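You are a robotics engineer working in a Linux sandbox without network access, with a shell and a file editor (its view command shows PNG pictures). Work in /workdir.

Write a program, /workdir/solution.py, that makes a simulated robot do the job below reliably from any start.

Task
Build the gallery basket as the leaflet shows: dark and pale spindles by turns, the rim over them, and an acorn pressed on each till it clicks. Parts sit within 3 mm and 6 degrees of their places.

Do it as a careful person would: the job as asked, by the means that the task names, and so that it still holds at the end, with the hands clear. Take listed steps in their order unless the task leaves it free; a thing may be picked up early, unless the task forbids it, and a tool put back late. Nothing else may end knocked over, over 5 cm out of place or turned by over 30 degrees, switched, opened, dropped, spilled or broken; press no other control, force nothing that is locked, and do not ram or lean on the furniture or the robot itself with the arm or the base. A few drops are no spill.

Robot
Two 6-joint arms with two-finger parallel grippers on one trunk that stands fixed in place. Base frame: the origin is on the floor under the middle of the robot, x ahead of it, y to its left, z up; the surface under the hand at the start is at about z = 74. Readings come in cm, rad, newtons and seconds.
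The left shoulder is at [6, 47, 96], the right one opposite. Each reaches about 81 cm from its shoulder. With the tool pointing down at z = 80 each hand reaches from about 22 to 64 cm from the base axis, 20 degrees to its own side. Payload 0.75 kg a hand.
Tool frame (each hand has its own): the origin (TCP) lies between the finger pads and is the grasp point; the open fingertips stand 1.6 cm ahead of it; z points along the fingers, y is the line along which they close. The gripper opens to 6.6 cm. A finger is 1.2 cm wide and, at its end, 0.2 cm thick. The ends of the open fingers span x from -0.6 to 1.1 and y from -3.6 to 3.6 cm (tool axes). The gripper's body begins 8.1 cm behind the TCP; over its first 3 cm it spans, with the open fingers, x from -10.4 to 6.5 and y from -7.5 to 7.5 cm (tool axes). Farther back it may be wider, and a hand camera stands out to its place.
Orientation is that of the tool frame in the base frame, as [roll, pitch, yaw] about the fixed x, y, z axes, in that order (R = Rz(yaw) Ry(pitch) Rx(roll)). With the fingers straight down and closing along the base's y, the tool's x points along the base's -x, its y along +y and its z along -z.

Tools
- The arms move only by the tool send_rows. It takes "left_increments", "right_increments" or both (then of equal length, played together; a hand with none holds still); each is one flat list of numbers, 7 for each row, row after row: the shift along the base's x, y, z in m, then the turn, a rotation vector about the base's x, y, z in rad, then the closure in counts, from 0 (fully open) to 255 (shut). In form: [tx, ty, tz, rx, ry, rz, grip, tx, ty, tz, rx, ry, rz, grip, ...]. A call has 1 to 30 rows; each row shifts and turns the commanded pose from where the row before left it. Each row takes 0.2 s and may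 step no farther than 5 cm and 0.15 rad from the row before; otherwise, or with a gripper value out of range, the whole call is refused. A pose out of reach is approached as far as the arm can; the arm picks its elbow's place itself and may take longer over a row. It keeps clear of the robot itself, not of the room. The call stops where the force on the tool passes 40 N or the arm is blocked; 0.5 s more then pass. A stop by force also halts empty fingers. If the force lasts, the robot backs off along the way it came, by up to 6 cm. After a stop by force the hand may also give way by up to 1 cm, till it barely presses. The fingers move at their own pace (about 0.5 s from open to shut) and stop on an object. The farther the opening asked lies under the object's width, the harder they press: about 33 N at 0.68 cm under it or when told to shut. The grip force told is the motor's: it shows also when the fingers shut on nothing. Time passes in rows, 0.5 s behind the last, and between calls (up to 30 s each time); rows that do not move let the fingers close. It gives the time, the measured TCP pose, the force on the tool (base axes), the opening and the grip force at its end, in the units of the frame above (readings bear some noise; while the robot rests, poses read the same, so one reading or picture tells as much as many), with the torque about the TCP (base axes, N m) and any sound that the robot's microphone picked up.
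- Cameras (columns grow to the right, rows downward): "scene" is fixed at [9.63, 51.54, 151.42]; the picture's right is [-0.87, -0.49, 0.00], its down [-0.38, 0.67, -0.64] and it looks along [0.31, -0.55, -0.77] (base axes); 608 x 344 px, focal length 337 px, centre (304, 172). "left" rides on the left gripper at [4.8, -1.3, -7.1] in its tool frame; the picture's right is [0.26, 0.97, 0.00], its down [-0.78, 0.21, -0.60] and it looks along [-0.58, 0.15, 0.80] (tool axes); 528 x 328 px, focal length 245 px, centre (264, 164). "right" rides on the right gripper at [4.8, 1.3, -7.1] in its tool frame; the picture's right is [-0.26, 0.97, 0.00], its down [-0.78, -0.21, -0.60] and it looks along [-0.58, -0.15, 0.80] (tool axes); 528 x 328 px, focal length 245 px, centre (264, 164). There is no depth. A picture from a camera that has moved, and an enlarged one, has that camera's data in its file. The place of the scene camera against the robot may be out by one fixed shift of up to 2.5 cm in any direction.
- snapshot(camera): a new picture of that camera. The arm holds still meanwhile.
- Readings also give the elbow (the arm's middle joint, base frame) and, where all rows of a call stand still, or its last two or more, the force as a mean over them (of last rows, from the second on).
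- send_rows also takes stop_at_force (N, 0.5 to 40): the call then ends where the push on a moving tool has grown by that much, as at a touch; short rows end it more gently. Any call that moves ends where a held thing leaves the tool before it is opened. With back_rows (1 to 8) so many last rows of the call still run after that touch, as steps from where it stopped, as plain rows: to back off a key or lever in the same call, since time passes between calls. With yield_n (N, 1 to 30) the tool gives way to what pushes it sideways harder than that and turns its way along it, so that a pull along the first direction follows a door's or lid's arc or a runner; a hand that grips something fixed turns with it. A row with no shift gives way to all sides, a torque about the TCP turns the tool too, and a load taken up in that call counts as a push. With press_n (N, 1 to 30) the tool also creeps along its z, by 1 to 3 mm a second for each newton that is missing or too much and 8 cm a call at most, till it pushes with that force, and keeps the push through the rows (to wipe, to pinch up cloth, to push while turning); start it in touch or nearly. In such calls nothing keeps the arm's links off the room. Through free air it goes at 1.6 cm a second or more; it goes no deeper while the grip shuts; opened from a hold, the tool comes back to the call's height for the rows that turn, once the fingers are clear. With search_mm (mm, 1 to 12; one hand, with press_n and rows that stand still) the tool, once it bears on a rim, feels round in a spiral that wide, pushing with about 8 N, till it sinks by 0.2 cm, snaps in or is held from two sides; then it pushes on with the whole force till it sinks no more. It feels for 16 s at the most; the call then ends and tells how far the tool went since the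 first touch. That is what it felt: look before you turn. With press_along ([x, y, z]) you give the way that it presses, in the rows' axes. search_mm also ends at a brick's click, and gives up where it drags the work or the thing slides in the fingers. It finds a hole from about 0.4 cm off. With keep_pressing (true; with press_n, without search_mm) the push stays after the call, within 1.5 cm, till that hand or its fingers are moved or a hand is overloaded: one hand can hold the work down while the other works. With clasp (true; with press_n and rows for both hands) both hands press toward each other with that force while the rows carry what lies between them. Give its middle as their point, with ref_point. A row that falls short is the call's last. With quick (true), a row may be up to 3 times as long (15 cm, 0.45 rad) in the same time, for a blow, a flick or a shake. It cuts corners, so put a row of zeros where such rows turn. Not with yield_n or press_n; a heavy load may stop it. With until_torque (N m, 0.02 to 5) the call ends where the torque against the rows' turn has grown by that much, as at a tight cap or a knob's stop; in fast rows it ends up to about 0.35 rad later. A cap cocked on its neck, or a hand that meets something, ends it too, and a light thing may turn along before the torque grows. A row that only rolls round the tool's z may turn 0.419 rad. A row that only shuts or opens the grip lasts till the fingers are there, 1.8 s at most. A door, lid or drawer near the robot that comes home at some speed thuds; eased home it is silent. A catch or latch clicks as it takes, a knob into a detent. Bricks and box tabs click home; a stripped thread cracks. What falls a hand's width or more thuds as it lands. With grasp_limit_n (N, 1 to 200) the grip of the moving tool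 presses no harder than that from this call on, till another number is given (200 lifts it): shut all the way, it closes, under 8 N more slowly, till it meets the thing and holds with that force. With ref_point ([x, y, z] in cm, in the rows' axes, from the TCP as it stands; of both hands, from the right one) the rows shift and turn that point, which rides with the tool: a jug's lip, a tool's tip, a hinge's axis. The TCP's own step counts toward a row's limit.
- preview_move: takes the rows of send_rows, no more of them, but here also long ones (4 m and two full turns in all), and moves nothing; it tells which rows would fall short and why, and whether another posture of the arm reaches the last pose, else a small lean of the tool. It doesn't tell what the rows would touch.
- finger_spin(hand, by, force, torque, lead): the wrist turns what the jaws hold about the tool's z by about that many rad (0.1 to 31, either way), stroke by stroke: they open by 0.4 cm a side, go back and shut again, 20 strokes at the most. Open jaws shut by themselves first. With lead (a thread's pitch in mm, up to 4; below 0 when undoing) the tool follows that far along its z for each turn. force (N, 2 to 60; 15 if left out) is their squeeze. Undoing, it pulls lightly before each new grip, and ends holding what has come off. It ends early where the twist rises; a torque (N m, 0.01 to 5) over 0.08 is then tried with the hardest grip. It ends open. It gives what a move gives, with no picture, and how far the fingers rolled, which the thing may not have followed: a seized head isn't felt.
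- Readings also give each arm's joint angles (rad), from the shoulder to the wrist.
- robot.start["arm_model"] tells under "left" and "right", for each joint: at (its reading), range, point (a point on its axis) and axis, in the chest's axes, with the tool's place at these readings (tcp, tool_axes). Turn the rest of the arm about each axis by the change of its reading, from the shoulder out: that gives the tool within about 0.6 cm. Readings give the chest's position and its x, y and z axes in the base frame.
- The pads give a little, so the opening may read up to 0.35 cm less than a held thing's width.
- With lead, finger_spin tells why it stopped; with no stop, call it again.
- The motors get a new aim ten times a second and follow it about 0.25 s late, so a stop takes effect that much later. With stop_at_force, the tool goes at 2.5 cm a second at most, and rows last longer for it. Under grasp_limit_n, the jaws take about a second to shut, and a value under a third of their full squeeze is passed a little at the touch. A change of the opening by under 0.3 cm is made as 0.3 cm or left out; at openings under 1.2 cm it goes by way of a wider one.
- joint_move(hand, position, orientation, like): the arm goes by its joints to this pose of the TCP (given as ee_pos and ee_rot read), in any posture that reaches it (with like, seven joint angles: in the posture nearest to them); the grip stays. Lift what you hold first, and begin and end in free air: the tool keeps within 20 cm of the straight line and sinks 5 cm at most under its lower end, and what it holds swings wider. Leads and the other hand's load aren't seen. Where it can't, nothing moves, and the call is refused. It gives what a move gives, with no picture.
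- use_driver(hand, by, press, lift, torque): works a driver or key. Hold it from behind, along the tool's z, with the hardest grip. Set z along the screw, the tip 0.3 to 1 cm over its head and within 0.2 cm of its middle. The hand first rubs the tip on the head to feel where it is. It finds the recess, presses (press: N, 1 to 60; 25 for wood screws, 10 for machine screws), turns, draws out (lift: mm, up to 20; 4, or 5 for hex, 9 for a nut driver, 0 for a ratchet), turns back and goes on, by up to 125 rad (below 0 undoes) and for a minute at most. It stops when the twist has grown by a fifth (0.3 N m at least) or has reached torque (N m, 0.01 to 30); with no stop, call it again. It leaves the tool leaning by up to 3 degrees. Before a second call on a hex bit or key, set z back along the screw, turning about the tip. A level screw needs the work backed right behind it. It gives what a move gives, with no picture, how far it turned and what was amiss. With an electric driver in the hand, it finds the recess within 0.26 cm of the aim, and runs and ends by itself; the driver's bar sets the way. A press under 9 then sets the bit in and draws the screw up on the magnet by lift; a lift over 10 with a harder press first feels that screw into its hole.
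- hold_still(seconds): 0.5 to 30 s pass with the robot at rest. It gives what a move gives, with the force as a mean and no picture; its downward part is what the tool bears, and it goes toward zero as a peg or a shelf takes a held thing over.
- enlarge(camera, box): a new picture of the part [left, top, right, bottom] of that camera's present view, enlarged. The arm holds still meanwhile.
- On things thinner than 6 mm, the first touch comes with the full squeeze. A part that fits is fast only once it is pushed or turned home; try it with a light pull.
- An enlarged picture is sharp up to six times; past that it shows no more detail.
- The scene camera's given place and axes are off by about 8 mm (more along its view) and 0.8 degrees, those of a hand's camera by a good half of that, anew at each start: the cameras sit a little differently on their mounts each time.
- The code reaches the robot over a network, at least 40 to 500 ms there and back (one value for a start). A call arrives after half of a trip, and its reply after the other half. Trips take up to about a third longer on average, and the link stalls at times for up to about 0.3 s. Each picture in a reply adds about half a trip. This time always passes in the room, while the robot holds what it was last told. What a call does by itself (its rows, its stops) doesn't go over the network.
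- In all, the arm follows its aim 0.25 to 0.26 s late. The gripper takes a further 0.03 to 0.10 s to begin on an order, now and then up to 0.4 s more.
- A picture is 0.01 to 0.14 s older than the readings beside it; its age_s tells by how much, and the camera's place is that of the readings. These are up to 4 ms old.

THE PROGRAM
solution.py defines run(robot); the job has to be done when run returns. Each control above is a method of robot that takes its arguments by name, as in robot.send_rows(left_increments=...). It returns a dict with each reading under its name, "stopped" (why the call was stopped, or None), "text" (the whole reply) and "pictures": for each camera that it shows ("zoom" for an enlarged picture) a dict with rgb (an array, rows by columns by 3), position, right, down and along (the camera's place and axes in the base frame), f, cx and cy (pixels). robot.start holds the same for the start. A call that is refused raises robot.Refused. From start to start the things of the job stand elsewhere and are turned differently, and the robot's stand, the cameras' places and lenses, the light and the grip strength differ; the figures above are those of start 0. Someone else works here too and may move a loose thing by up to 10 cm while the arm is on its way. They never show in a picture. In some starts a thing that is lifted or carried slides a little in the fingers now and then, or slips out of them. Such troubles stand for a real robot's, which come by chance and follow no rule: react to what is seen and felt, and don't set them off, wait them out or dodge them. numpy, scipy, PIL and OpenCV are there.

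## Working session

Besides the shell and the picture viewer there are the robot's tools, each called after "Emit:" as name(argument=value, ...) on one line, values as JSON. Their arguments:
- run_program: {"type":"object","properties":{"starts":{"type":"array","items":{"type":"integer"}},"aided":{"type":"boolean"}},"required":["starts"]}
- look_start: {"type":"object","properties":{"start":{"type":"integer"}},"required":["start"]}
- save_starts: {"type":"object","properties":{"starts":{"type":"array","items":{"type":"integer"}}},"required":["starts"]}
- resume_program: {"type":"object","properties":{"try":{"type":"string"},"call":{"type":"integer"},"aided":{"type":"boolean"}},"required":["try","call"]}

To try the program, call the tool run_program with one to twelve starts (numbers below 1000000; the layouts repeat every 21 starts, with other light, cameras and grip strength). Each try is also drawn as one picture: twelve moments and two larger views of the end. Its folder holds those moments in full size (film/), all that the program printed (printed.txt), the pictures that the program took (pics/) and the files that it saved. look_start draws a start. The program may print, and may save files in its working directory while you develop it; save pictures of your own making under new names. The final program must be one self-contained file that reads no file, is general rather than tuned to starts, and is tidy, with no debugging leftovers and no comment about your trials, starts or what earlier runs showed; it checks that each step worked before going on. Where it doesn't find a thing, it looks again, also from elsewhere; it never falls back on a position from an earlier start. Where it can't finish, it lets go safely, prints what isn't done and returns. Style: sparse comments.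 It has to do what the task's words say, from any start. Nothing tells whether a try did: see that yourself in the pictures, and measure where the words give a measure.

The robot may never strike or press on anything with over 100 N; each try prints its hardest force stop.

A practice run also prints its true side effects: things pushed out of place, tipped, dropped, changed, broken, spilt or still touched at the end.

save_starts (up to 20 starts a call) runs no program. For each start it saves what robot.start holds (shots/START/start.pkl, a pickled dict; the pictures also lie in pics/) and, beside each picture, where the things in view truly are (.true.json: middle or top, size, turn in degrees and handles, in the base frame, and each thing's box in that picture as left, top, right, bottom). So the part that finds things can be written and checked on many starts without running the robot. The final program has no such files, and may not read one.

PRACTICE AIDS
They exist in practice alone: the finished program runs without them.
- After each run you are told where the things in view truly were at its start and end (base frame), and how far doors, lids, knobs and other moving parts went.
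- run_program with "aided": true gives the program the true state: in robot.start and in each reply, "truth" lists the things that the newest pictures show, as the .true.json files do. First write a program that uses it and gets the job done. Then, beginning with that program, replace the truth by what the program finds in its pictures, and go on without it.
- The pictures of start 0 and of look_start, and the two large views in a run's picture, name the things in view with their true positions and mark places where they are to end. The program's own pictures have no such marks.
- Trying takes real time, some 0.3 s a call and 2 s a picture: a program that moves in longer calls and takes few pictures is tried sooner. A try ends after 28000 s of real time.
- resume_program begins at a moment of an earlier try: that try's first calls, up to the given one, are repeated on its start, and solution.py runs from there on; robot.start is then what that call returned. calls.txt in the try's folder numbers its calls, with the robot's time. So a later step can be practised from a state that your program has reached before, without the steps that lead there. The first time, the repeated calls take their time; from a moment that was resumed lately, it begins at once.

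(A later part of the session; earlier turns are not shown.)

```bash
cd /workdir && cat src/30_arm.py
```

```text
OPEN = 6.6
PLATFORM_FRONT, PLATFORM_TOP = 17.0, 83.0

# Doubt about an arm's errors: joint zeros, sag of four joints, base shift, camera shift and camera turn.
ERROR_SPREAD = np.r_[0.03, 0.02, 0.02, 0.03, 0.03, 0.05, 0.005, 0.005, 0.006, 0.006, 0.1, 0.1, 0.3,
                     0.4, 0.4, 0.9, 0.007, 0.007, 0.007]
JOINT_PLAY = np.array([0.004, 0.014, 0.01, 0.003, 0.005, 0.003])
JOINT_STIFFNESS = np.array([4300, 26000, 22000, 1000, 3700, 1000])  # N cm per rad


def hand_points(opening):
    """Points on the hand's hull in the tool frame."""
    points = []
    for z in np.arange(1.6, -6.7, -0.8):
        x0, x1, y0, y1 = (np.interp(-z, -FINGER[:, 0], FINGER[:, k]) for k in (1, 2, 3, 4))
        points += [(x, side * (opening / 2 + y), z) for x in np.linspace(x0, x1, 3) for y in (y0, y1) for side in (1, -1)]
    points += [(x, y, z) for x in (-2.5, 0, 2.5) for y in np.linspace(-7.6, 7.6, 11) for z in (-8, -11)]
    points += [(x, y, z) for x, z in ((4.2, -8), (5.6, -7.1), (6.6, -8.5)) for y in (-3, -1, 1, 3)]
    points += [(x, y, z) for x, z in ((-4.5, -11), (-6.5, -10.8), (-8.7, -9.5), (-10.8, -11.8)) for y in (-4, -2, 0, 2, 4)]
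    return np.vstack([points] + [circle(4.0, z, 10) for z in (-14, -18, -22)])


OPEN_HAND = hand_points(OPEN)


def closure(width):
    return int(round(255 * np.clip(1 - width / OPEN, 0, 1)))


class Arm:
    """One arm. Poses given to it are true poses; it corrects them for its estimated errors."""

    def __init__(self, robot, side):
        self.robot, self.side, self.reply = robot, side, robot.start
        self.sign = 1 if side == "left" else -1
        self.chain = Chain(robot.start, side)
        self.base = self.chain.shoulder
        self.mount = inv(read_pose(robot.start, side)) @ camera_pose(robot.start["pictures"][side])
        self.lens = robot.start["pictures"][side]
        self.errors = np.zeros(len(ERROR_SPREAD))
        self.q = self.chain.ik(read_pose(robot.start, side), np.zeros(6))
        self.aim, self.slack, self.grip, self.casts = self.q.copy(), JOINT_PLAY / 2, 0, []
        self.load, self.hold, self.width, self.parked = None, None, 0.0, False
        self.clicks = self.knocks = 0

    def sag(self, q):
        T, axes, points = self.chain.fk(q, True)
        lever = (axes * np.cross(T[:3, 3] - 10 * T[:3, 2] - points, -UP)).sum(1)
        return lever[1:5] / (50, 30, 10, 10)

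    def bent(self, q):
        return self.errors[:6] + np.r_[0, self.errors[6:10] * self.sag(q), 0]

    def tool(self, q=None):
        q = self.q if q is None else q
        return shifted(self.chain.fk(q + self.bent(q)), self.errors[10:13])

    def tip(self):
        return apply(self.tool(), TIP)

    def burden(self):
        return apply(self.hold, self.load.hull()) if self.load else None

    def true_mount(self):
        return self.mount @ pose(self.errors[13:16], rot(self.errors[16:19]))

    def camera(self, q):
        """The camera's pose and how it changes with the errors."""
        tool = self.tool(q)
        T = tool @ self.true_mount()
        J = self.chain.jacobian(q + self.bent(q), T[:3, 3] - self.errors[10:13])
        return T, np.hstack([J, J[:, 1:5] * self.sag(q), np.eye(6)[:, :3], np.kron(np.eye(2), (tool @ self.mount)[:3, :3])])

    def solve(self, T, near=None):
        q = self.chain.ik(shifted(T, -self.errors[10:13]), self.q if near is None else near)
        return q - self.bent(q)

    def posture(self, T):
        return self.solve(T, np.zeros(6))

    def comfort(self, T):
        """Positive where a pose is within easy reach and off the robot's platform."""
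        q = self.posture(T)
        hull = apply(self.chain.fk(q), OPEN_HAND)
        off = np.maximum(hull[:, 0] - PLATFORM_FRONT, hull[:, 2] - PLATFORM_TOP).min()
        return min(self.chain.comfort(q), 0.12 * (off - 1.5))

    def outward(self, p):
        return heading(np.asarray(p)[:2] - self.base[:2])

    @property
    def opening(self):
        return self.reply[self.side + "_grip_width"]

    @property
    def force(self):
        return np.array(self.reply.get(self.side + "_mean force", self.reply[self.side + "_wrist_force"]))

    def play(self, aims, rest=0, **options):
        """Sends the command through these postures."""
        rows, before = [], self.chain.fk(self.aim)
        for aim in aims:
            after = self.chain.fk(aim)
            d = between(before, after)
            n = int(max(np.linalg.norm(d[:3]) / 4.9, np.linalg.norm(d[3:]) / 0.149)) + 1
            rows += [[*(d[:3] / (100 * n)), *(d[3:] / n), self.grip]] * n
            before = after
        rows += [[0] * 6 + [self.grip]] * rest
        goal = aims[-1] if len(aims) else self.aim
        for first in range(0, len(rows), 30):
            increments = [float(v) for row in rows[first:first + 30] for v in row]
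            self.reply = self.robot.send_rows(**{self.side + "_increments": increments}, **options)
            heard = str(self.reply.get("heard"))
            self.clicks += heard.count("snap") + heard.count("click") - heard.count("pop")
            self.knocks += "force" in str(self.reply["stopped"])
            short = any("out of reach" in key for key in self.reply)
            if self.reply["stopped"] or short:
                break
        q = self.chain.ik(read_pose(self.reply, self.side), self.q if self.reply["stopped"] else goal)
        if self.reply["stopped"] or short:
            goal = q + short * np.sign(q - self.q) * self.play_band(q) / 2
        self.slack = np.clip(self.slack - (goal - self.aim) + (q - self.q), 0, self.play_band(q))
        self.q, self.aim, self.parked = q, goal.copy(), False
        if self.reply["stopped"] or short:
            raise Trouble("the %s arm did not get through: %s" % (self.side, self.reply["stopped"] or "out of reach"))

    def play_band(self, q):
        """How far each joint's command can reverse before friction lets the joint follow."""
        return JOINT_PLAY + np.eye(6)[1] * 0.022 * self.sag(q)[0]

    def follow(self, postures, **options):
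        """Moves through postures, carrying the present lag along and taking up the joints' play."""
        start, slack, last, aims = self.q, self.slack, self.q, []
        for q in postures:
            moved = abs(q - last) > JOINT_PLAY / 4
            slack, last = np.where(moved, (q < last) * self.play_band(q), slack), np.where(moved, q, last)
            aims.append(self.aim + self.slack + q - start - slack)
            aims[-1][2] = max(aims[-1][2], 0.05)
        self.play(aims, **options)
        self.slack = np.where(np.ptp([start] + postures, axis=0) > 0.15, slack, self.slack)

    def line(self, T, pace=3.0, **options):
        here = self.tool()
        d = between(here, T)
        n = int(max(np.linalg.norm(d[:3]) / pace, np.linalg.norm(d[3:]) / 0.12)) + 1
        postures = [self.q]
        for k in range(n):
            postures.append(self.solve(nudge(here, d * (k + 1) / n), postures[-1]))
        self.follow(postures[1:], **options)

    def rise(self, height, pace=3.0):
        self.line(shifted(self.tool(), UP * height), pace)

    def swing(self, q, **options):
        """Moves by the joints, easing in and out."""
        path = [self.chain.fk(self.q + (q - self.q) * u) for u in np.linspace(0, 1, 9)]
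        steps = abs(np.array([between(a, b) for a, b in zip(path, path[1:])]))
        n = int(1.25 * 8 * max(np.linalg.norm(steps[:, :3], axis=1).max() / 4.5,
                               np.linalg.norm(steps[:, 3:], axis=1).max() / 0.14)) + 1
        speed = np.minimum(np.minimum(np.arange(n) + 0.7, n - np.arange(n) - 0.3), 2.0)
        self.follow([self.q + (q - self.q) * u for u in np.cumsum(speed) / speed.sum()], **options)

    def creep(self, twist, point, **options):
        """A small step of a point that rides with the tool, if need be without reversing the shoulder."""
        here = self.tool()
        step = self.solve(nudge(here @ pose(point), twist) @ pose(-point)) - self.solve(here)
        if abs(step[1]) < 0.014 and abs(self.slack[1] - (step[1] < 0) * self.play_band(self.q)[1]) > 0.01:
            J = self.chain.jacobian(self.q + self.bent(self.q), apply(here, point) - self.errors[10:13])
            other = np.linalg.lstsq(J * (1, 0, 1, 1, 1, 1), twist, rcond=None)[0]
            step = other if np.linalg.norm(J @ other - twist) < 0.025 else step
        self.follow([self.q + step], **options)
        if self.force[2] > 22:
            raise Trouble("the %s hand bears on something" % self.side)

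    def settle(self, T, point=TIP, within=0.1, height=0.2, lean=0.025, tries=6):
        """Creeps onto a pose until a point that rides with the tool is in place."""
        for tried in range(tries + 1):
            shift, turn = apply(T, point) - apply(self.tool(), point), between(self.tool(), T)[3:]
            level, upright = abs(shift[2]) < height, np.linalg.norm(turn) < lean
            good = np.hypot(*shift[:2]) < within and level and upright
            log('    settle', -shift, turn)
            if good or tried == tries:
                return good
            if np.linalg.norm(shift) > 4:
                raise Trouble("the %s hand did not get to its place" % self.side)
            self.creep(np.r_[shift * (0.8, 0.8, 0.9 * (not level)), turn * (0.3 if upright else 0.9)], point)

    def lower(self, T, point, give=0.5):
        """Comes down onto a pose in short steps, or until blocked; returns the height left."""
        goal, lag, lead = apply(T, point), 0.0, self.aim - self.q
        off = apply(self.tool(), point) - goal
        while off[2] > 0.08 and lag < give:
            aim = max(off[2] - min(0.3, give + 0.1 - lag), -0.1)
            self.creep(np.r_[-0.8 * off[:2], aim - off[2], 0, 0, 0], point, rest=1)
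            off = apply(self.tool(), point) - goal
            lag = max(lag + off[2] - aim, 0)
            log('   lower', off, 'lag %.2f' % lag, 'F', self.force)
        if lag > 0.25:
            self.play([self.q + lead])
        return off[2]

    def push(self, force):
        """The change of the joints' command that presses the fingertips with this force."""
        return force @ self.chain.jacobian(self.q, self.tip())[:3] / JOINT_STIFFNESS

    def press(self, forces, slip, then=None):
        """Presses down with these forces in turn, till it clicks or the fingers slip; may then open to a width."""
        before, start, clicks = self.aim, self.tip(), self.clicks
        taut, out, back = before + self.slack * (0, 0.8, 0.8, 0, 0, 0), toward(self.outward(start)), 0.0
        # A hand that sinks is drawn toward the shoulder, so the push leans away from it.
        way = self.tool()[:3, 2] * (0.35, 0.35, 0) - UP
        for force in forces:
            self.play([taut + self.push(force * way + 4 * back * out)], rest=2)
            log('  push', force, self.tip() - start, self.force, self.opening)
            back += (start - self.tip()) @ out
            if self.clicks != clicks or max(gap(self.tip(), start), start[2] - self.tip()[2]) > slip:
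                break
        self.grip = closure(then) if then else self.grip
        self.play([before])

    def wiggle(self, force, radius):
        """Circles a little under a light push, by the two joints that have the least play."""
        before = self.aim
        swing = JOINT_PLAY[[0, 4]] / 2 + radius / np.array([gap(self.tip(), self.base), self.chain.hand + 5])
        turns = np.arange(12) * np.pi / 3
        pushing = before + self.push(-force * UP)
        self.play([pushing + (swing[0] * np.cos(a), 0, 0, 0, -swing[1] * np.sin(a), 0) for a in turns] + [before])

    def fingers(self, width):
        self.grip = closure(width)
        self.play([], rest=1)

    def look(self, around=None, margin=0.6):
        """A picture from the hand, enlarged to frame the given points."""
        box = None
        if around is not None:
            C = apply(inv(self.tool() @ self.true_mount()), around)
            size = np.array(self.lens["rgb"].shape[1::-1], float)
            uv = (self.lens["cx"], self.lens["cy"]) + self.lens["f"] * C[:, :2] / np.maximum(C[:, 2:], 1)
            scale = self.lens["f"] / max(C[:, 2].mean(), 1)
            low, high = np.clip(uv.min(0) - margin * scale, 0, size), np.clip(uv.max(0) + margin * scale, 0, size)
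            half = size / 2 * max(((high - low) / size).max(), scale / 45, 0.2)
            middle = np.clip((low + high) / 2, half, size - half)
            if half[0] < 0.45 * size[0]:
                box = [int(round(v)) for v in (*(middle - half), *(middle + half))]
        if box:
            picture = self.robot.enlarge(camera=self.side, box=box)["pictures"]["zoom"]
        else:
            picture = self.robot.snapshot(camera=self.side)["pictures"][self.side]
        view = View(picture, self.tool() @ self.true_mount(), self.tool(), self.opening)
        if not box:
            tone = tones(view.rgb[::4, ::4]).reshape(-1, 3)
            table = tone[likeness("table", tone) > 0.9]
            if len(table) > 1000:
                self.casts.append(np.median(table, 0) - TABLE_TONE)
        view.arm, view.q, view.cast = self, self.q, np.median(self.casts or [np.zeros(3)], 0)
        return view

    def viewpoint(self, target, R, distance, high=0.25):
        """The tool pose with these axes that shows the target above the fingertips."""
        mount = self.true_mount()
        return pose(target - R @ (mount[:3, 3] + distance * unit(mount[:3, 2] - high * mount[:3, 1])), R)


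class Calibration:
    """Estimates both arms' errors from sightings of the dish and the rim on the table."""

    def __init__(self, arms):
        self.arms, self.sightings, self.places, self.cost = arms, [], [], 0.0

    def add(self, view, fit, place=None):
        """Takes in a sighting of a known place, else of a new one; returns that place."""
        turn = np.kron(np.eye(2), view.T[:3, :3].T)
        doubt = turn @ fit.doubt @ turn.T + np.diag([0.03] * 3 + [0.002] * 3) ** 2
        seen = (view.arm, view.q, inv(view.T) @ fit.T, np.linalg.cholesky(np.linalg.inv(doubt)).T)
        errors, places = [arm.errors for arm in self.arms], self.places
        for where in ([] if place is None else [place]) + [len(places)]:
            self.places = places + [np.r_[fit.T[:2, 3], heading(fit.T[:3, 0])]] * (where == len(places))
            cost = self.solve(self.sightings + [seen + (where,)])
            if cost < self.cost + 45:
                self.sightings.append(seen + (where,))
                self.cost = cost
                return where
            for arm, old in zip(self.arms, errors):
                arm.errors = old
        self.places = places
        return place

    def solve(self, sightings):
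        n = len(ERROR_SPREAD)
        for _ in range(4):
            size = 2 * n + 3 * len(self.places)
            rows = [np.eye(size)[:2 * n] / np.tile(ERROR_SPREAD, 2)[:, None]]
            misses = [-arm.errors / ERROR_SPREAD for arm in self.arms]
            for arm, q, relative, weight, place in sightings:
                camera, J = arm.camera(q)
                seen, (x, y, yaw) = camera @ relative, self.places[place]
                yaw = heading(seen[:3, 0]) + wrap(yaw - heading(seen[:3, 0]), np.pi / 4)
                J[:3] += np.cross(J[3:].T, seen[:3, 3] - camera[:3, 3]).T
                row, first = np.zeros((6, size)), n * self.arms.index(arm)
                row[:, first:first + n] = J
                row[[0, 1, 5], 2 * n + 3 * place + np.arange(3)] = -1
                weight = weight @ np.kron(np.eye(2), camera[:3, :3].T)
                rows.append(weight @ row)
                misses.append(weight @ between(seen, on_table(x, y, yaw)))
            A, b = np.vstack(rows), np.concatenate(misses)
            step = np.linalg.solve(A.T @ A + 1e-9 * np.eye(size), A.T @ b)
            for k, arm in enumerate(self.arms):
                arm.errors = arm.errors + step[k * n:(k + 1) * n]
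            self.places = [place + d for place, d in zip(self.places, step[2 * n:].reshape(-1, 3))]
        return ((A @ step - b) ** 2).sum()

    def where(self, place):
        return on_table(*self.places[place])
```

```bash
cd /workdir && cat src/40_hands.py
```

```text
BOLD = 0.4  # The share of the usual safety margins that is kept where there is no other way.
RANK_COST = 0.2
ASIDE = (0, 0.5, -0.5)  # Repeated looks at a thing come from these sides in turn.


class Bench:
    """What is known about the table, and how to look at, take and put down parts on it."""

    def __init__(self, robot):
        self.arms = self.left, self.right = Arm(robot, "left"), Arm(robot, "right")
        self.room = self.dish = self.astray = None
        self.parts = []

    @property
    def free(self):
        return [arm for arm in self.arms if not arm.load]

    def lose(self, part, message):
        """Strikes a part off the map, so that it will be looked for."""
        part.lost, part.seat = True, part.seat if part.round else None
        if not part.round:
            self.parts.remove(part)
            self.astray = part.kind
        for arm in self.arms:
            if arm.load is part:
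                arm.load = None
        raise Trouble(message % part.kind)

    def posts(self, *without):
        return np.vstack([self.room.posts] + [part.posts() for part in self.parts if part not in without])

    def leeway(self, T, posts, opening, load=None, care=1.0):
        """Room to spare round a hand at this pose; the farther from the fingertips, the more is kept back."""
        points = hand_points(opening)
        kept = np.clip(0.15 + 0.12 * (TIP[2] - points[:, 2]), 0, 1.1)
        if load is not None:
            points, kept = np.vstack([points, load]), np.r_[kept, np.full(len(load), 0.9)]
        points = apply(T, points)
        platform = np.maximum(points[:, 0] - PLATFORM_FRONT, points[:, 2] - PLATFORM_TOP)
        return (np.min([clearances(points, posts), platform, points[:, 2] - TABLE + 0.45 * care * (kept < 0.3)], 0)
                - kept * care).min()

    def travel(self, arm, T, **options):
        """Goes to a pose by the joints, as high over things as is needed."""
        for other in self.arms:
            if other is not arm and not other.parked:
                self.park(other)
        self.cross(arm, T, **options)

    def cross(self, arm, T, **options):
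        start, goal, up = arm.q, arm.posture(T), np.zeros(6)
        if self.room:
            posts, load = self.posts(arm.load), arm.burden()
            ends = [self.leeway(arm.tool(q), posts, arm.opening, load) for q in (start, goal)]
            shares = np.linspace(0, 1, 17)[1:-1]
            wanted = np.minimum(1.8, np.minimum(ends[0] + 12 * shares, ends[1] + 12 * (1 - shares)) - 0.3)
            while up[1] > -0.5 and not all(
                    self.leeway(arm.tool(start + up + (goal - start) * u), posts, arm.opening, load) > least
                    for u, least in zip(shares, wanted)):
                up[1] -= 0.04
        if up[1]:
            arm.swing(start + up)
            arm.swing(goal + up)
        arm.swing(goal, **options)

    def park(self, arm):
        self.cross(arm, pose(arm.base * (1, 1, 0) + (27, 0, TABLE + 35), hand_axes(-arm.sign * np.pi / 2, 0)))
        arm.parked = True

    def lookout(self, arm, target, distance, turn=0.0, tilt=-0.3, roll=0.0, lowest=16):
        """A pose near the one asked for from which the arm sees the target."""
        posts = self.posts(arm.load) if self.room else None
        for k in range(25):
            R = hand_axes(arm.outward(target) + turn * 0.97 ** k, tilt + 0.05 * k) @ rot(UP * roll)
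            for more in range(0, 20, 2):
                T = arm.viewpoint(target, R, distance + more, 0.2)
                if T[2, 3] > TABLE + lowest and (posts is None or self.leeway(T, posts, OPEN, arm.burden()) > 2):
                    if arm.comfort(T) > 0.24:
                        return T
                    break
        return None

    def peer(self, target, distance, lowest=6, aside=0.0):
        """Brings the nearer hand's camera to look at a point, with nothing in between if it can."""
        posts, found = self.posts(), []
        for arm in self.free:
            for turn in (0, 0.6, -0.6, 1.2, -1.2):
                T = self.lookout(arm, target, distance, turn + aside, lowest=lowest) if gap(target, arm.base) < 78 else None
                if T is not None:
                    ray = unit((T @ arm.true_mount())[:3, 3] - target)
                    hidden = clearances(target + ray * np.arange(4, 16)[:, None], posts).min() < 1.2
                    found.append((2 * hidden + 0.01 * gap(target, arm.base) + 0.1 * abs(turn) - ray[2], arm, T))
                    if not hidden:
                        break
        if not found:
            raise Trouble("a part lies out of reach")
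        _, arm, T = min(found, key=lambda option: option[0])
        if arm.grip:
            arm.fingers(OPEN)
        self.travel(arm, T, rest=1)
        return arm

    def close_up(self, arm, part, T, margin):
        """A picture of a part that is about at T."""
        view = arm.look(None if part.round else apply(T, part.hull()), margin)
        view.dish = self.dish.middle
        return view

    def refit(self, part, view, shift):
        """Updates a resting part from a close picture."""
        fit = part.rest_fit(view, part.T, shift)
        log('  refit', part.kind, between(part.T, fit.T), 'share %.2f n %d droop %.2f' % (fit.share, fit.count, getattr(fit, 'droop', 0)))
        if fit.share < 0.5 or fit.count < 25:
            self.lose(part, "the %s part is not where it was")
        part.T = fit.T

    def examine(self, part):
        """Looks at an acorn or a fallen spindle from close by and finds how it lies."""
        arm = self.peer(part.middle, 19, aside=ASIDE[part.snags // 2 % 3])
        view = self.close_up(arm, part, part.T, 3.0)
        patch = part.middle + np.dstack([*np.mgrid[-2.5:2.6:0.1, -2.5:2.6:0.1], np.zeros((51, 51))])
        blobs = peaks(ndimage.gaussian_filter(view.colour(part.kind, patch), 6), patch, 2.0, 0.35)
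        if not blobs:
            self.lose(part, "the %s part is not where it was")
        if part.kind == "acorn":
            middle = min(blobs, key=lambda blob: gap(blob[0], part.middle))[0]
            guesses = [pose(middle - UP * 0.94)] + [lying(middle, yaw, 1.0) for yaw in np.arange(0, 6.28, np.pi / 6)]
        else:
            middle, yaw = apply(part.T, UP * part.length / 2), heading(part.T[:3, 2])
            guesses = [lying(middle + toward(yaw) * slide, yaw + turn, part.length / 2)
                       for turn in (0, np.pi) for slide in np.arange(-1.5, 1.6, 0.5)]
        fits = [part.rest_fit(view, T, 0.4) for T in guesses]
        log('  examine', np.array([fit.share for fit in fits]))
        part.T = max(fits, key=lambda fit: fit.share).T
        self.refit(part, view, 0.4)

    def easiest(self, arm, T, grip, turns, posts, opening, care=1.0):
        """The cost and the tool pose of the easiest turn about its axis to grip a part that is at T."""
        options = []
        for turn in turns:
            tool = T @ turn @ grip
            if tool[2, 2] < -0.55 and abs(tool[2, 1]) < 0.4:
                q = arm.posture(tool)
                comfort = min(arm.comfort(shifted(tool, way)) for way in (0, UP * 3, unit(UP - tool[:3, 2]) * 4.5))
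                if comfort > 0.08 * (care - 1):
                    options.append((1 + tool[2, 2] + 6 * tool[2, 1] ** 2 + 0.04 * abs(q[5]) + 0.1 * abs(q[3])
                                    + 1.5 * max(0.25 - comfort, 0) + 0.3 * max(0.9 - q[2], 0), tool))
        best = (np.inf, None)
        for cost, tool in sorted(options, key=lambda option: option[0]):
            if cost > best[0]:
                break
            leeway = self.leeway(tool, posts, opening, care=care)
            if leeway > 0 and cost + max(0.5 - leeway, 0) < best[0]:
                best = (cost + max(0.5 - leeway, 0), tool)
        return best

    def choose(self, arm, part, grip, goals, posts, opening, care):
        """The cost, the tool pose and the goal that suit this grip best, the first goals being preferred."""
        best = (np.inf, None, None)
        for rank, goal in enumerate(goals):
            if RANK_COST * rank < best[0]:
                cost, tool = self.easiest(arm, goal, grip, part.spins, posts, opening, care)
                if cost + RANK_COST * rank < best[0]:
                    best = (cost + RANK_COST * rank, tool, goal)
        return best

    def plan(self, part, goals, care=1.0):
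        """The easiest way to take a part to one of the poses that goals(arm) gives: arm, grip, width and goal."""
        posts, takes, best = self.posts(part), [], (4.0 if care == 1 else np.inf, None)
        for arm in self.free:
            if gap(part.T[:3, 3], arm.base) < 80:
                for grip, width in part.grips(care < 1 and part.snags > 2):
                    cost, tool = self.easiest(arm, part.T, grip, part.spins, posts, width + 1.4, care)
                    if tool is not None:
                        cost += 2 * sum(hand is arm and way @ tool[:3, 2] > 0.99 for hand, way in part.failed)
                        takes.append((cost, arm, tool, width))
        known = {}
        for cost, arm, tool, width in sorted(takes, key=lambda take: take[0]):
            if cost > best[0]:
                break
            grip = inv(part.T) @ tool
            if arm not in known:
                known[arm] = goals(arm)
            more, _, goal = self.choose(arm, part, grip, known[arm], posts, width + 1.4, care)
            if cost + more < best[0]:
                best = (cost + more, (arm, grip, width, goal))
        log('plan', part.kind, part.T[:3, 3], part.T[:3, 2], 'cost %.2f' % best[0], best[1] and (best[1][0].side, (part.T @ best[1][1])[:3, 2], best[1][3][:3, 3]))
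        return best[1]

    def straddle(self, arm, part, grip, width, near=False):
        """Brings the open fingers round a part, looking at it on the way."""
        def at(distance):
            T = part.T @ grip
            tips = apply(T, hand_points(width + 1.4))[:, 2].min() - TABLE
            return shifted(T, unit(UP - T[:3, 2]) * distance + UP * max(0.08 - tips, 0))

        def check(shift):
            self.refit(part, self.close_up(arm, part, part.T, 1.5), shift)
            if arm.comfort(at(0)) < -0.1:
                raise Trouble("a part lies out of reach")

        over = 2.0 if part.round or part.kind == "acorn" else 2.5
        if not near:
            arm.fingers(min(width + 3.0, OPEN))
            self.travel(arm, at(over + 2.5), rest=1)
            arm.settle(at(over + 2.5), within=1.5, height=1.5, lean=0.15, tries=2)
            check(0.8)
        arm.line(at(over + 0.2), 1.0)
        arm.settle(at(over), within=0.25, height=0.4, lean=0.04)
        check(0.3)
        arm.fingers(width + 1.4)
        arm.line(at(0.8), 0.7)
        arm.settle(at(0.5), within=0.2, height=0.3, tries=2)
        arm.settle(at(0.03), within=0.15, height=0.13, tries=5)
        log('  at grip', between(at(0), arm.tool()))

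    def take(self, arm, part, grip, width):
        """Picks a part up and checks by the fingers' opening that they hold it as meant."""
        part.failed.append((arm, (part.T @ grip)[:3, 2]))
        for near in (False, True, True):
            self.straddle(arm, part, grip, width, near)
            arm.grip = 255
            arm.play([], rest=4)
            log('  gripped', arm.opening)
            if -0.4 < arm.opening - width < 0.15:
                break
            arm.fingers(width + 1.4)
        else:
            raise Trouble("the fingers did not close on the part as expected")
        arm.load, arm.hold, arm.width, part.failed = part, inv(arm.tool()) @ part.T, arm.opening, []
        arm.hold[1, 3] -= apply(arm.hold @ grip, TIP)[1]
        arm.rise(3.5, 0.6)

    def remoteness(self, p):
        return min(gap(p, arm.base) for arm in self.arms)

    def sweep(self, acorn):
        """Slides an acorn at the edge of one arm's reach toward the other arm, between open fingers; tells if it could."""
        posts, options = self.posts(acorn), []
        for arm, lean, turn, length in product(self.free, (0.6, 0.7, 0.8, 0.9), (0, 0.2, -0.2, 0.4, -0.4), (3, -3, 5, -5)):
            T = pinch(acorn.middle, hand_axes(arm.outward(acorn.middle) + turn, lean), 0.6)
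            way = T[:3, 1] * length
            path = [shifted(T, UP * 0.15 + way * u) for u in (0, 0.5, 1)]
            comfort = min(arm.comfort(step) for step in path + [shifted(T, UP * 3)])
            gain = self.remoteness(acorn.middle) - self.remoteness(acorn.middle + way)
            if comfort > -0.07 and gain > 0 and clearances(acorn.middle + way, posts) > 2.5 \
                    and all(self.leeway(step, posts, 3.2, care=BOLD) > 0 for step in path):
                options.append((0.1 * gain + 3 * min(comfort, 0.15) - 0.3 * lean, arm, T, way))
        log('sweep', len(options))
        if options:
            _, arm, T, way = max(options, key=lambda option: option[0])
            log('  sweep', arm.side, T[:3, 2], way, arm.comfort(T))
            self.straddle(arm, acorn, inv(acorn.T) @ T, 1.8)
            arm.line(shifted(arm.tool(), way), 0.4)
            arm.fingers(4.0)
            arm.rise(3.5, 0.7)
            acorn.T = shifted(acorn.T, 0.85 * way)
        return bool(options)

    def check_grip(self, arm):
        if arm.opening < 0.6 * arm.width - 0.1:
            self.lose(arm.load, "the %s part slipped out of the fingers")

    def feel(self, arm):
        """Finds how the part sits in the fingers now."""
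        part = arm.load
        self.check_grip(arm)
        T, axes = arm.tool() @ arm.hold, arm.tool()[:3, :3]
        pivot = apply(inv(arm.hold), TIP - UP * 0.5)
        view, fits = self.close_up(arm, part, T, 2.0), []
        slips = [(0, turn) for turn in (0, 0.1, -0.1, 0.22, -0.22, 0.36, -0.36, 0.55, -0.55)]
        for slide, turn in slips + [(slide, turn) for slide in (-0.7, 0.5) for turn in (0, 0.15, -0.15) if part.round]:
            guess = nudge(T @ pose(pivot), np.r_[axes[:, 2] * slide, axes[:, 1] * turn]) @ pose(-pivot)
            fits.append(part.fit([view], guess, [0.2, 0.1, 0.2, 0.04, 0.1, 0.03], 0.6, pivot, axes))
            if fits[-1].share > 0.75:
                break
        fit = max(fits, key=lambda fit: fit.share - 0.3 * np.linalg.norm(fit.T[:3, 2] - T[:3, 2]))
        log('  in hand', between(arm.hold, inv(arm.tool()) @ fit.T), 'shares', np.array([fit.share for fit in fits]), fit.count)
        if fit.share < 0.45:
            raise Trouble("the part in the fingers is not to be seen")
        arm.hold = inv(arm.tool()) @ fit.T

    def holding_at(self, arm, goal):
        """The tool pose nearest to the present one that has the held part at the goal, whatever its turn."""
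        T = arm.tool() @ arm.hold
        R = turn_onto(T[:3, 2], goal[:3, 2]) @ T[:3, :3]
        if arm.load.round:
            R = rot(UP * wrap(heading(goal[:3, 0]) - heading(R[:, 0]), np.pi / 4)) @ R
        return pose(goal[:3, 3], R) @ inv(arm.hold)

    def carry(self, arm, goals, height):
        """Brings the held part to this height over the goal that suits the grip best; returns that goal, if any."""
        self.check_grip(arm)
        part, posts = arm.load, self.posts(arm.load)
        for care in (1.0, BOLD):
            _, tool, goal = self.choose(arm, part, inv(arm.hold), goals, posts, arm.width + 0.8, care)
            if goal is not None:
                self.travel(arm, shifted(tool, UP * height), rest=1)
                self.check_grip(arm)
                return goal
        return None

    def release(self, arm, T):
        part, arm.load = arm.load, None
        part.T = T
        arm.fingers(arm.width + 1.3)
        arm.rise(3.5, 0.7)

    def set_down(self, arm, goals):
        """Sets the held part down in one of these poses that suits the grip; tells whether one did."""
        goal = self.carry(arm, goals, 2.5)
        if goal is not None:
            T = self.holding_at(arm, goal)
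            arm.line(shifted(T, UP * 0.8), 0.7)
            arm.settle(shifted(T, UP * 0.6), within=0.3, tries=2)
            arm.lower(shifted(T, UP * 0.03), arm.hold[:3, 3], 0.3)
            self.release(arm, arm.tool() @ arm.hold)
        return goal is not None

    def enter(self, arm, aim, mouth):
        """Starts the held part into its place, which aim() finds; mouth is the height at which it first can touch."""
        clicks = arm.clicks
        for _ in range(6):
            goal = aim()
            self.feel(arm)
            T, foot = self.holding_at(arm, goal), arm.hold[:3, 3]
            if arm.comfort(T) < -0.12:
                raise Trouble("the part cannot be put in its place as it is held")
            # A blocked hand creeps away from the shoulder, so it starts a little short of the middle.
            inside = shifted(T, UP * (mouth - 0.6) - 0.07 * toward(arm.outward(T[:3, 3])))
            arm.line(shifted(inside, UP * 1.5), 0.7)
            arm.settle(shifted(inside, UP), foot, within=0.09)
            log('  hover', apply(arm.tool(), foot) - goal[:3, 3] - UP * mouth)
            left = arm.lower(inside, foot, 0.4)
            if left > 0.2:
                arm.wiggle(3, 0.2)
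                log('   lower', apply(arm.tool(), foot) - apply(inside, foot), 'wiggled')
                left = arm.lower(inside, foot, 0.3)
            if left < 0.2 and gap(apply(arm.tool(), foot), goal[:3, 3]) < 0.5 or arm.clicks > clicks:
                log('  entered', _)
                return T, goal
            log('  missed')
            arm.rise(2.4, 0.7)
        raise Trouble("the part would not go into its place")
```

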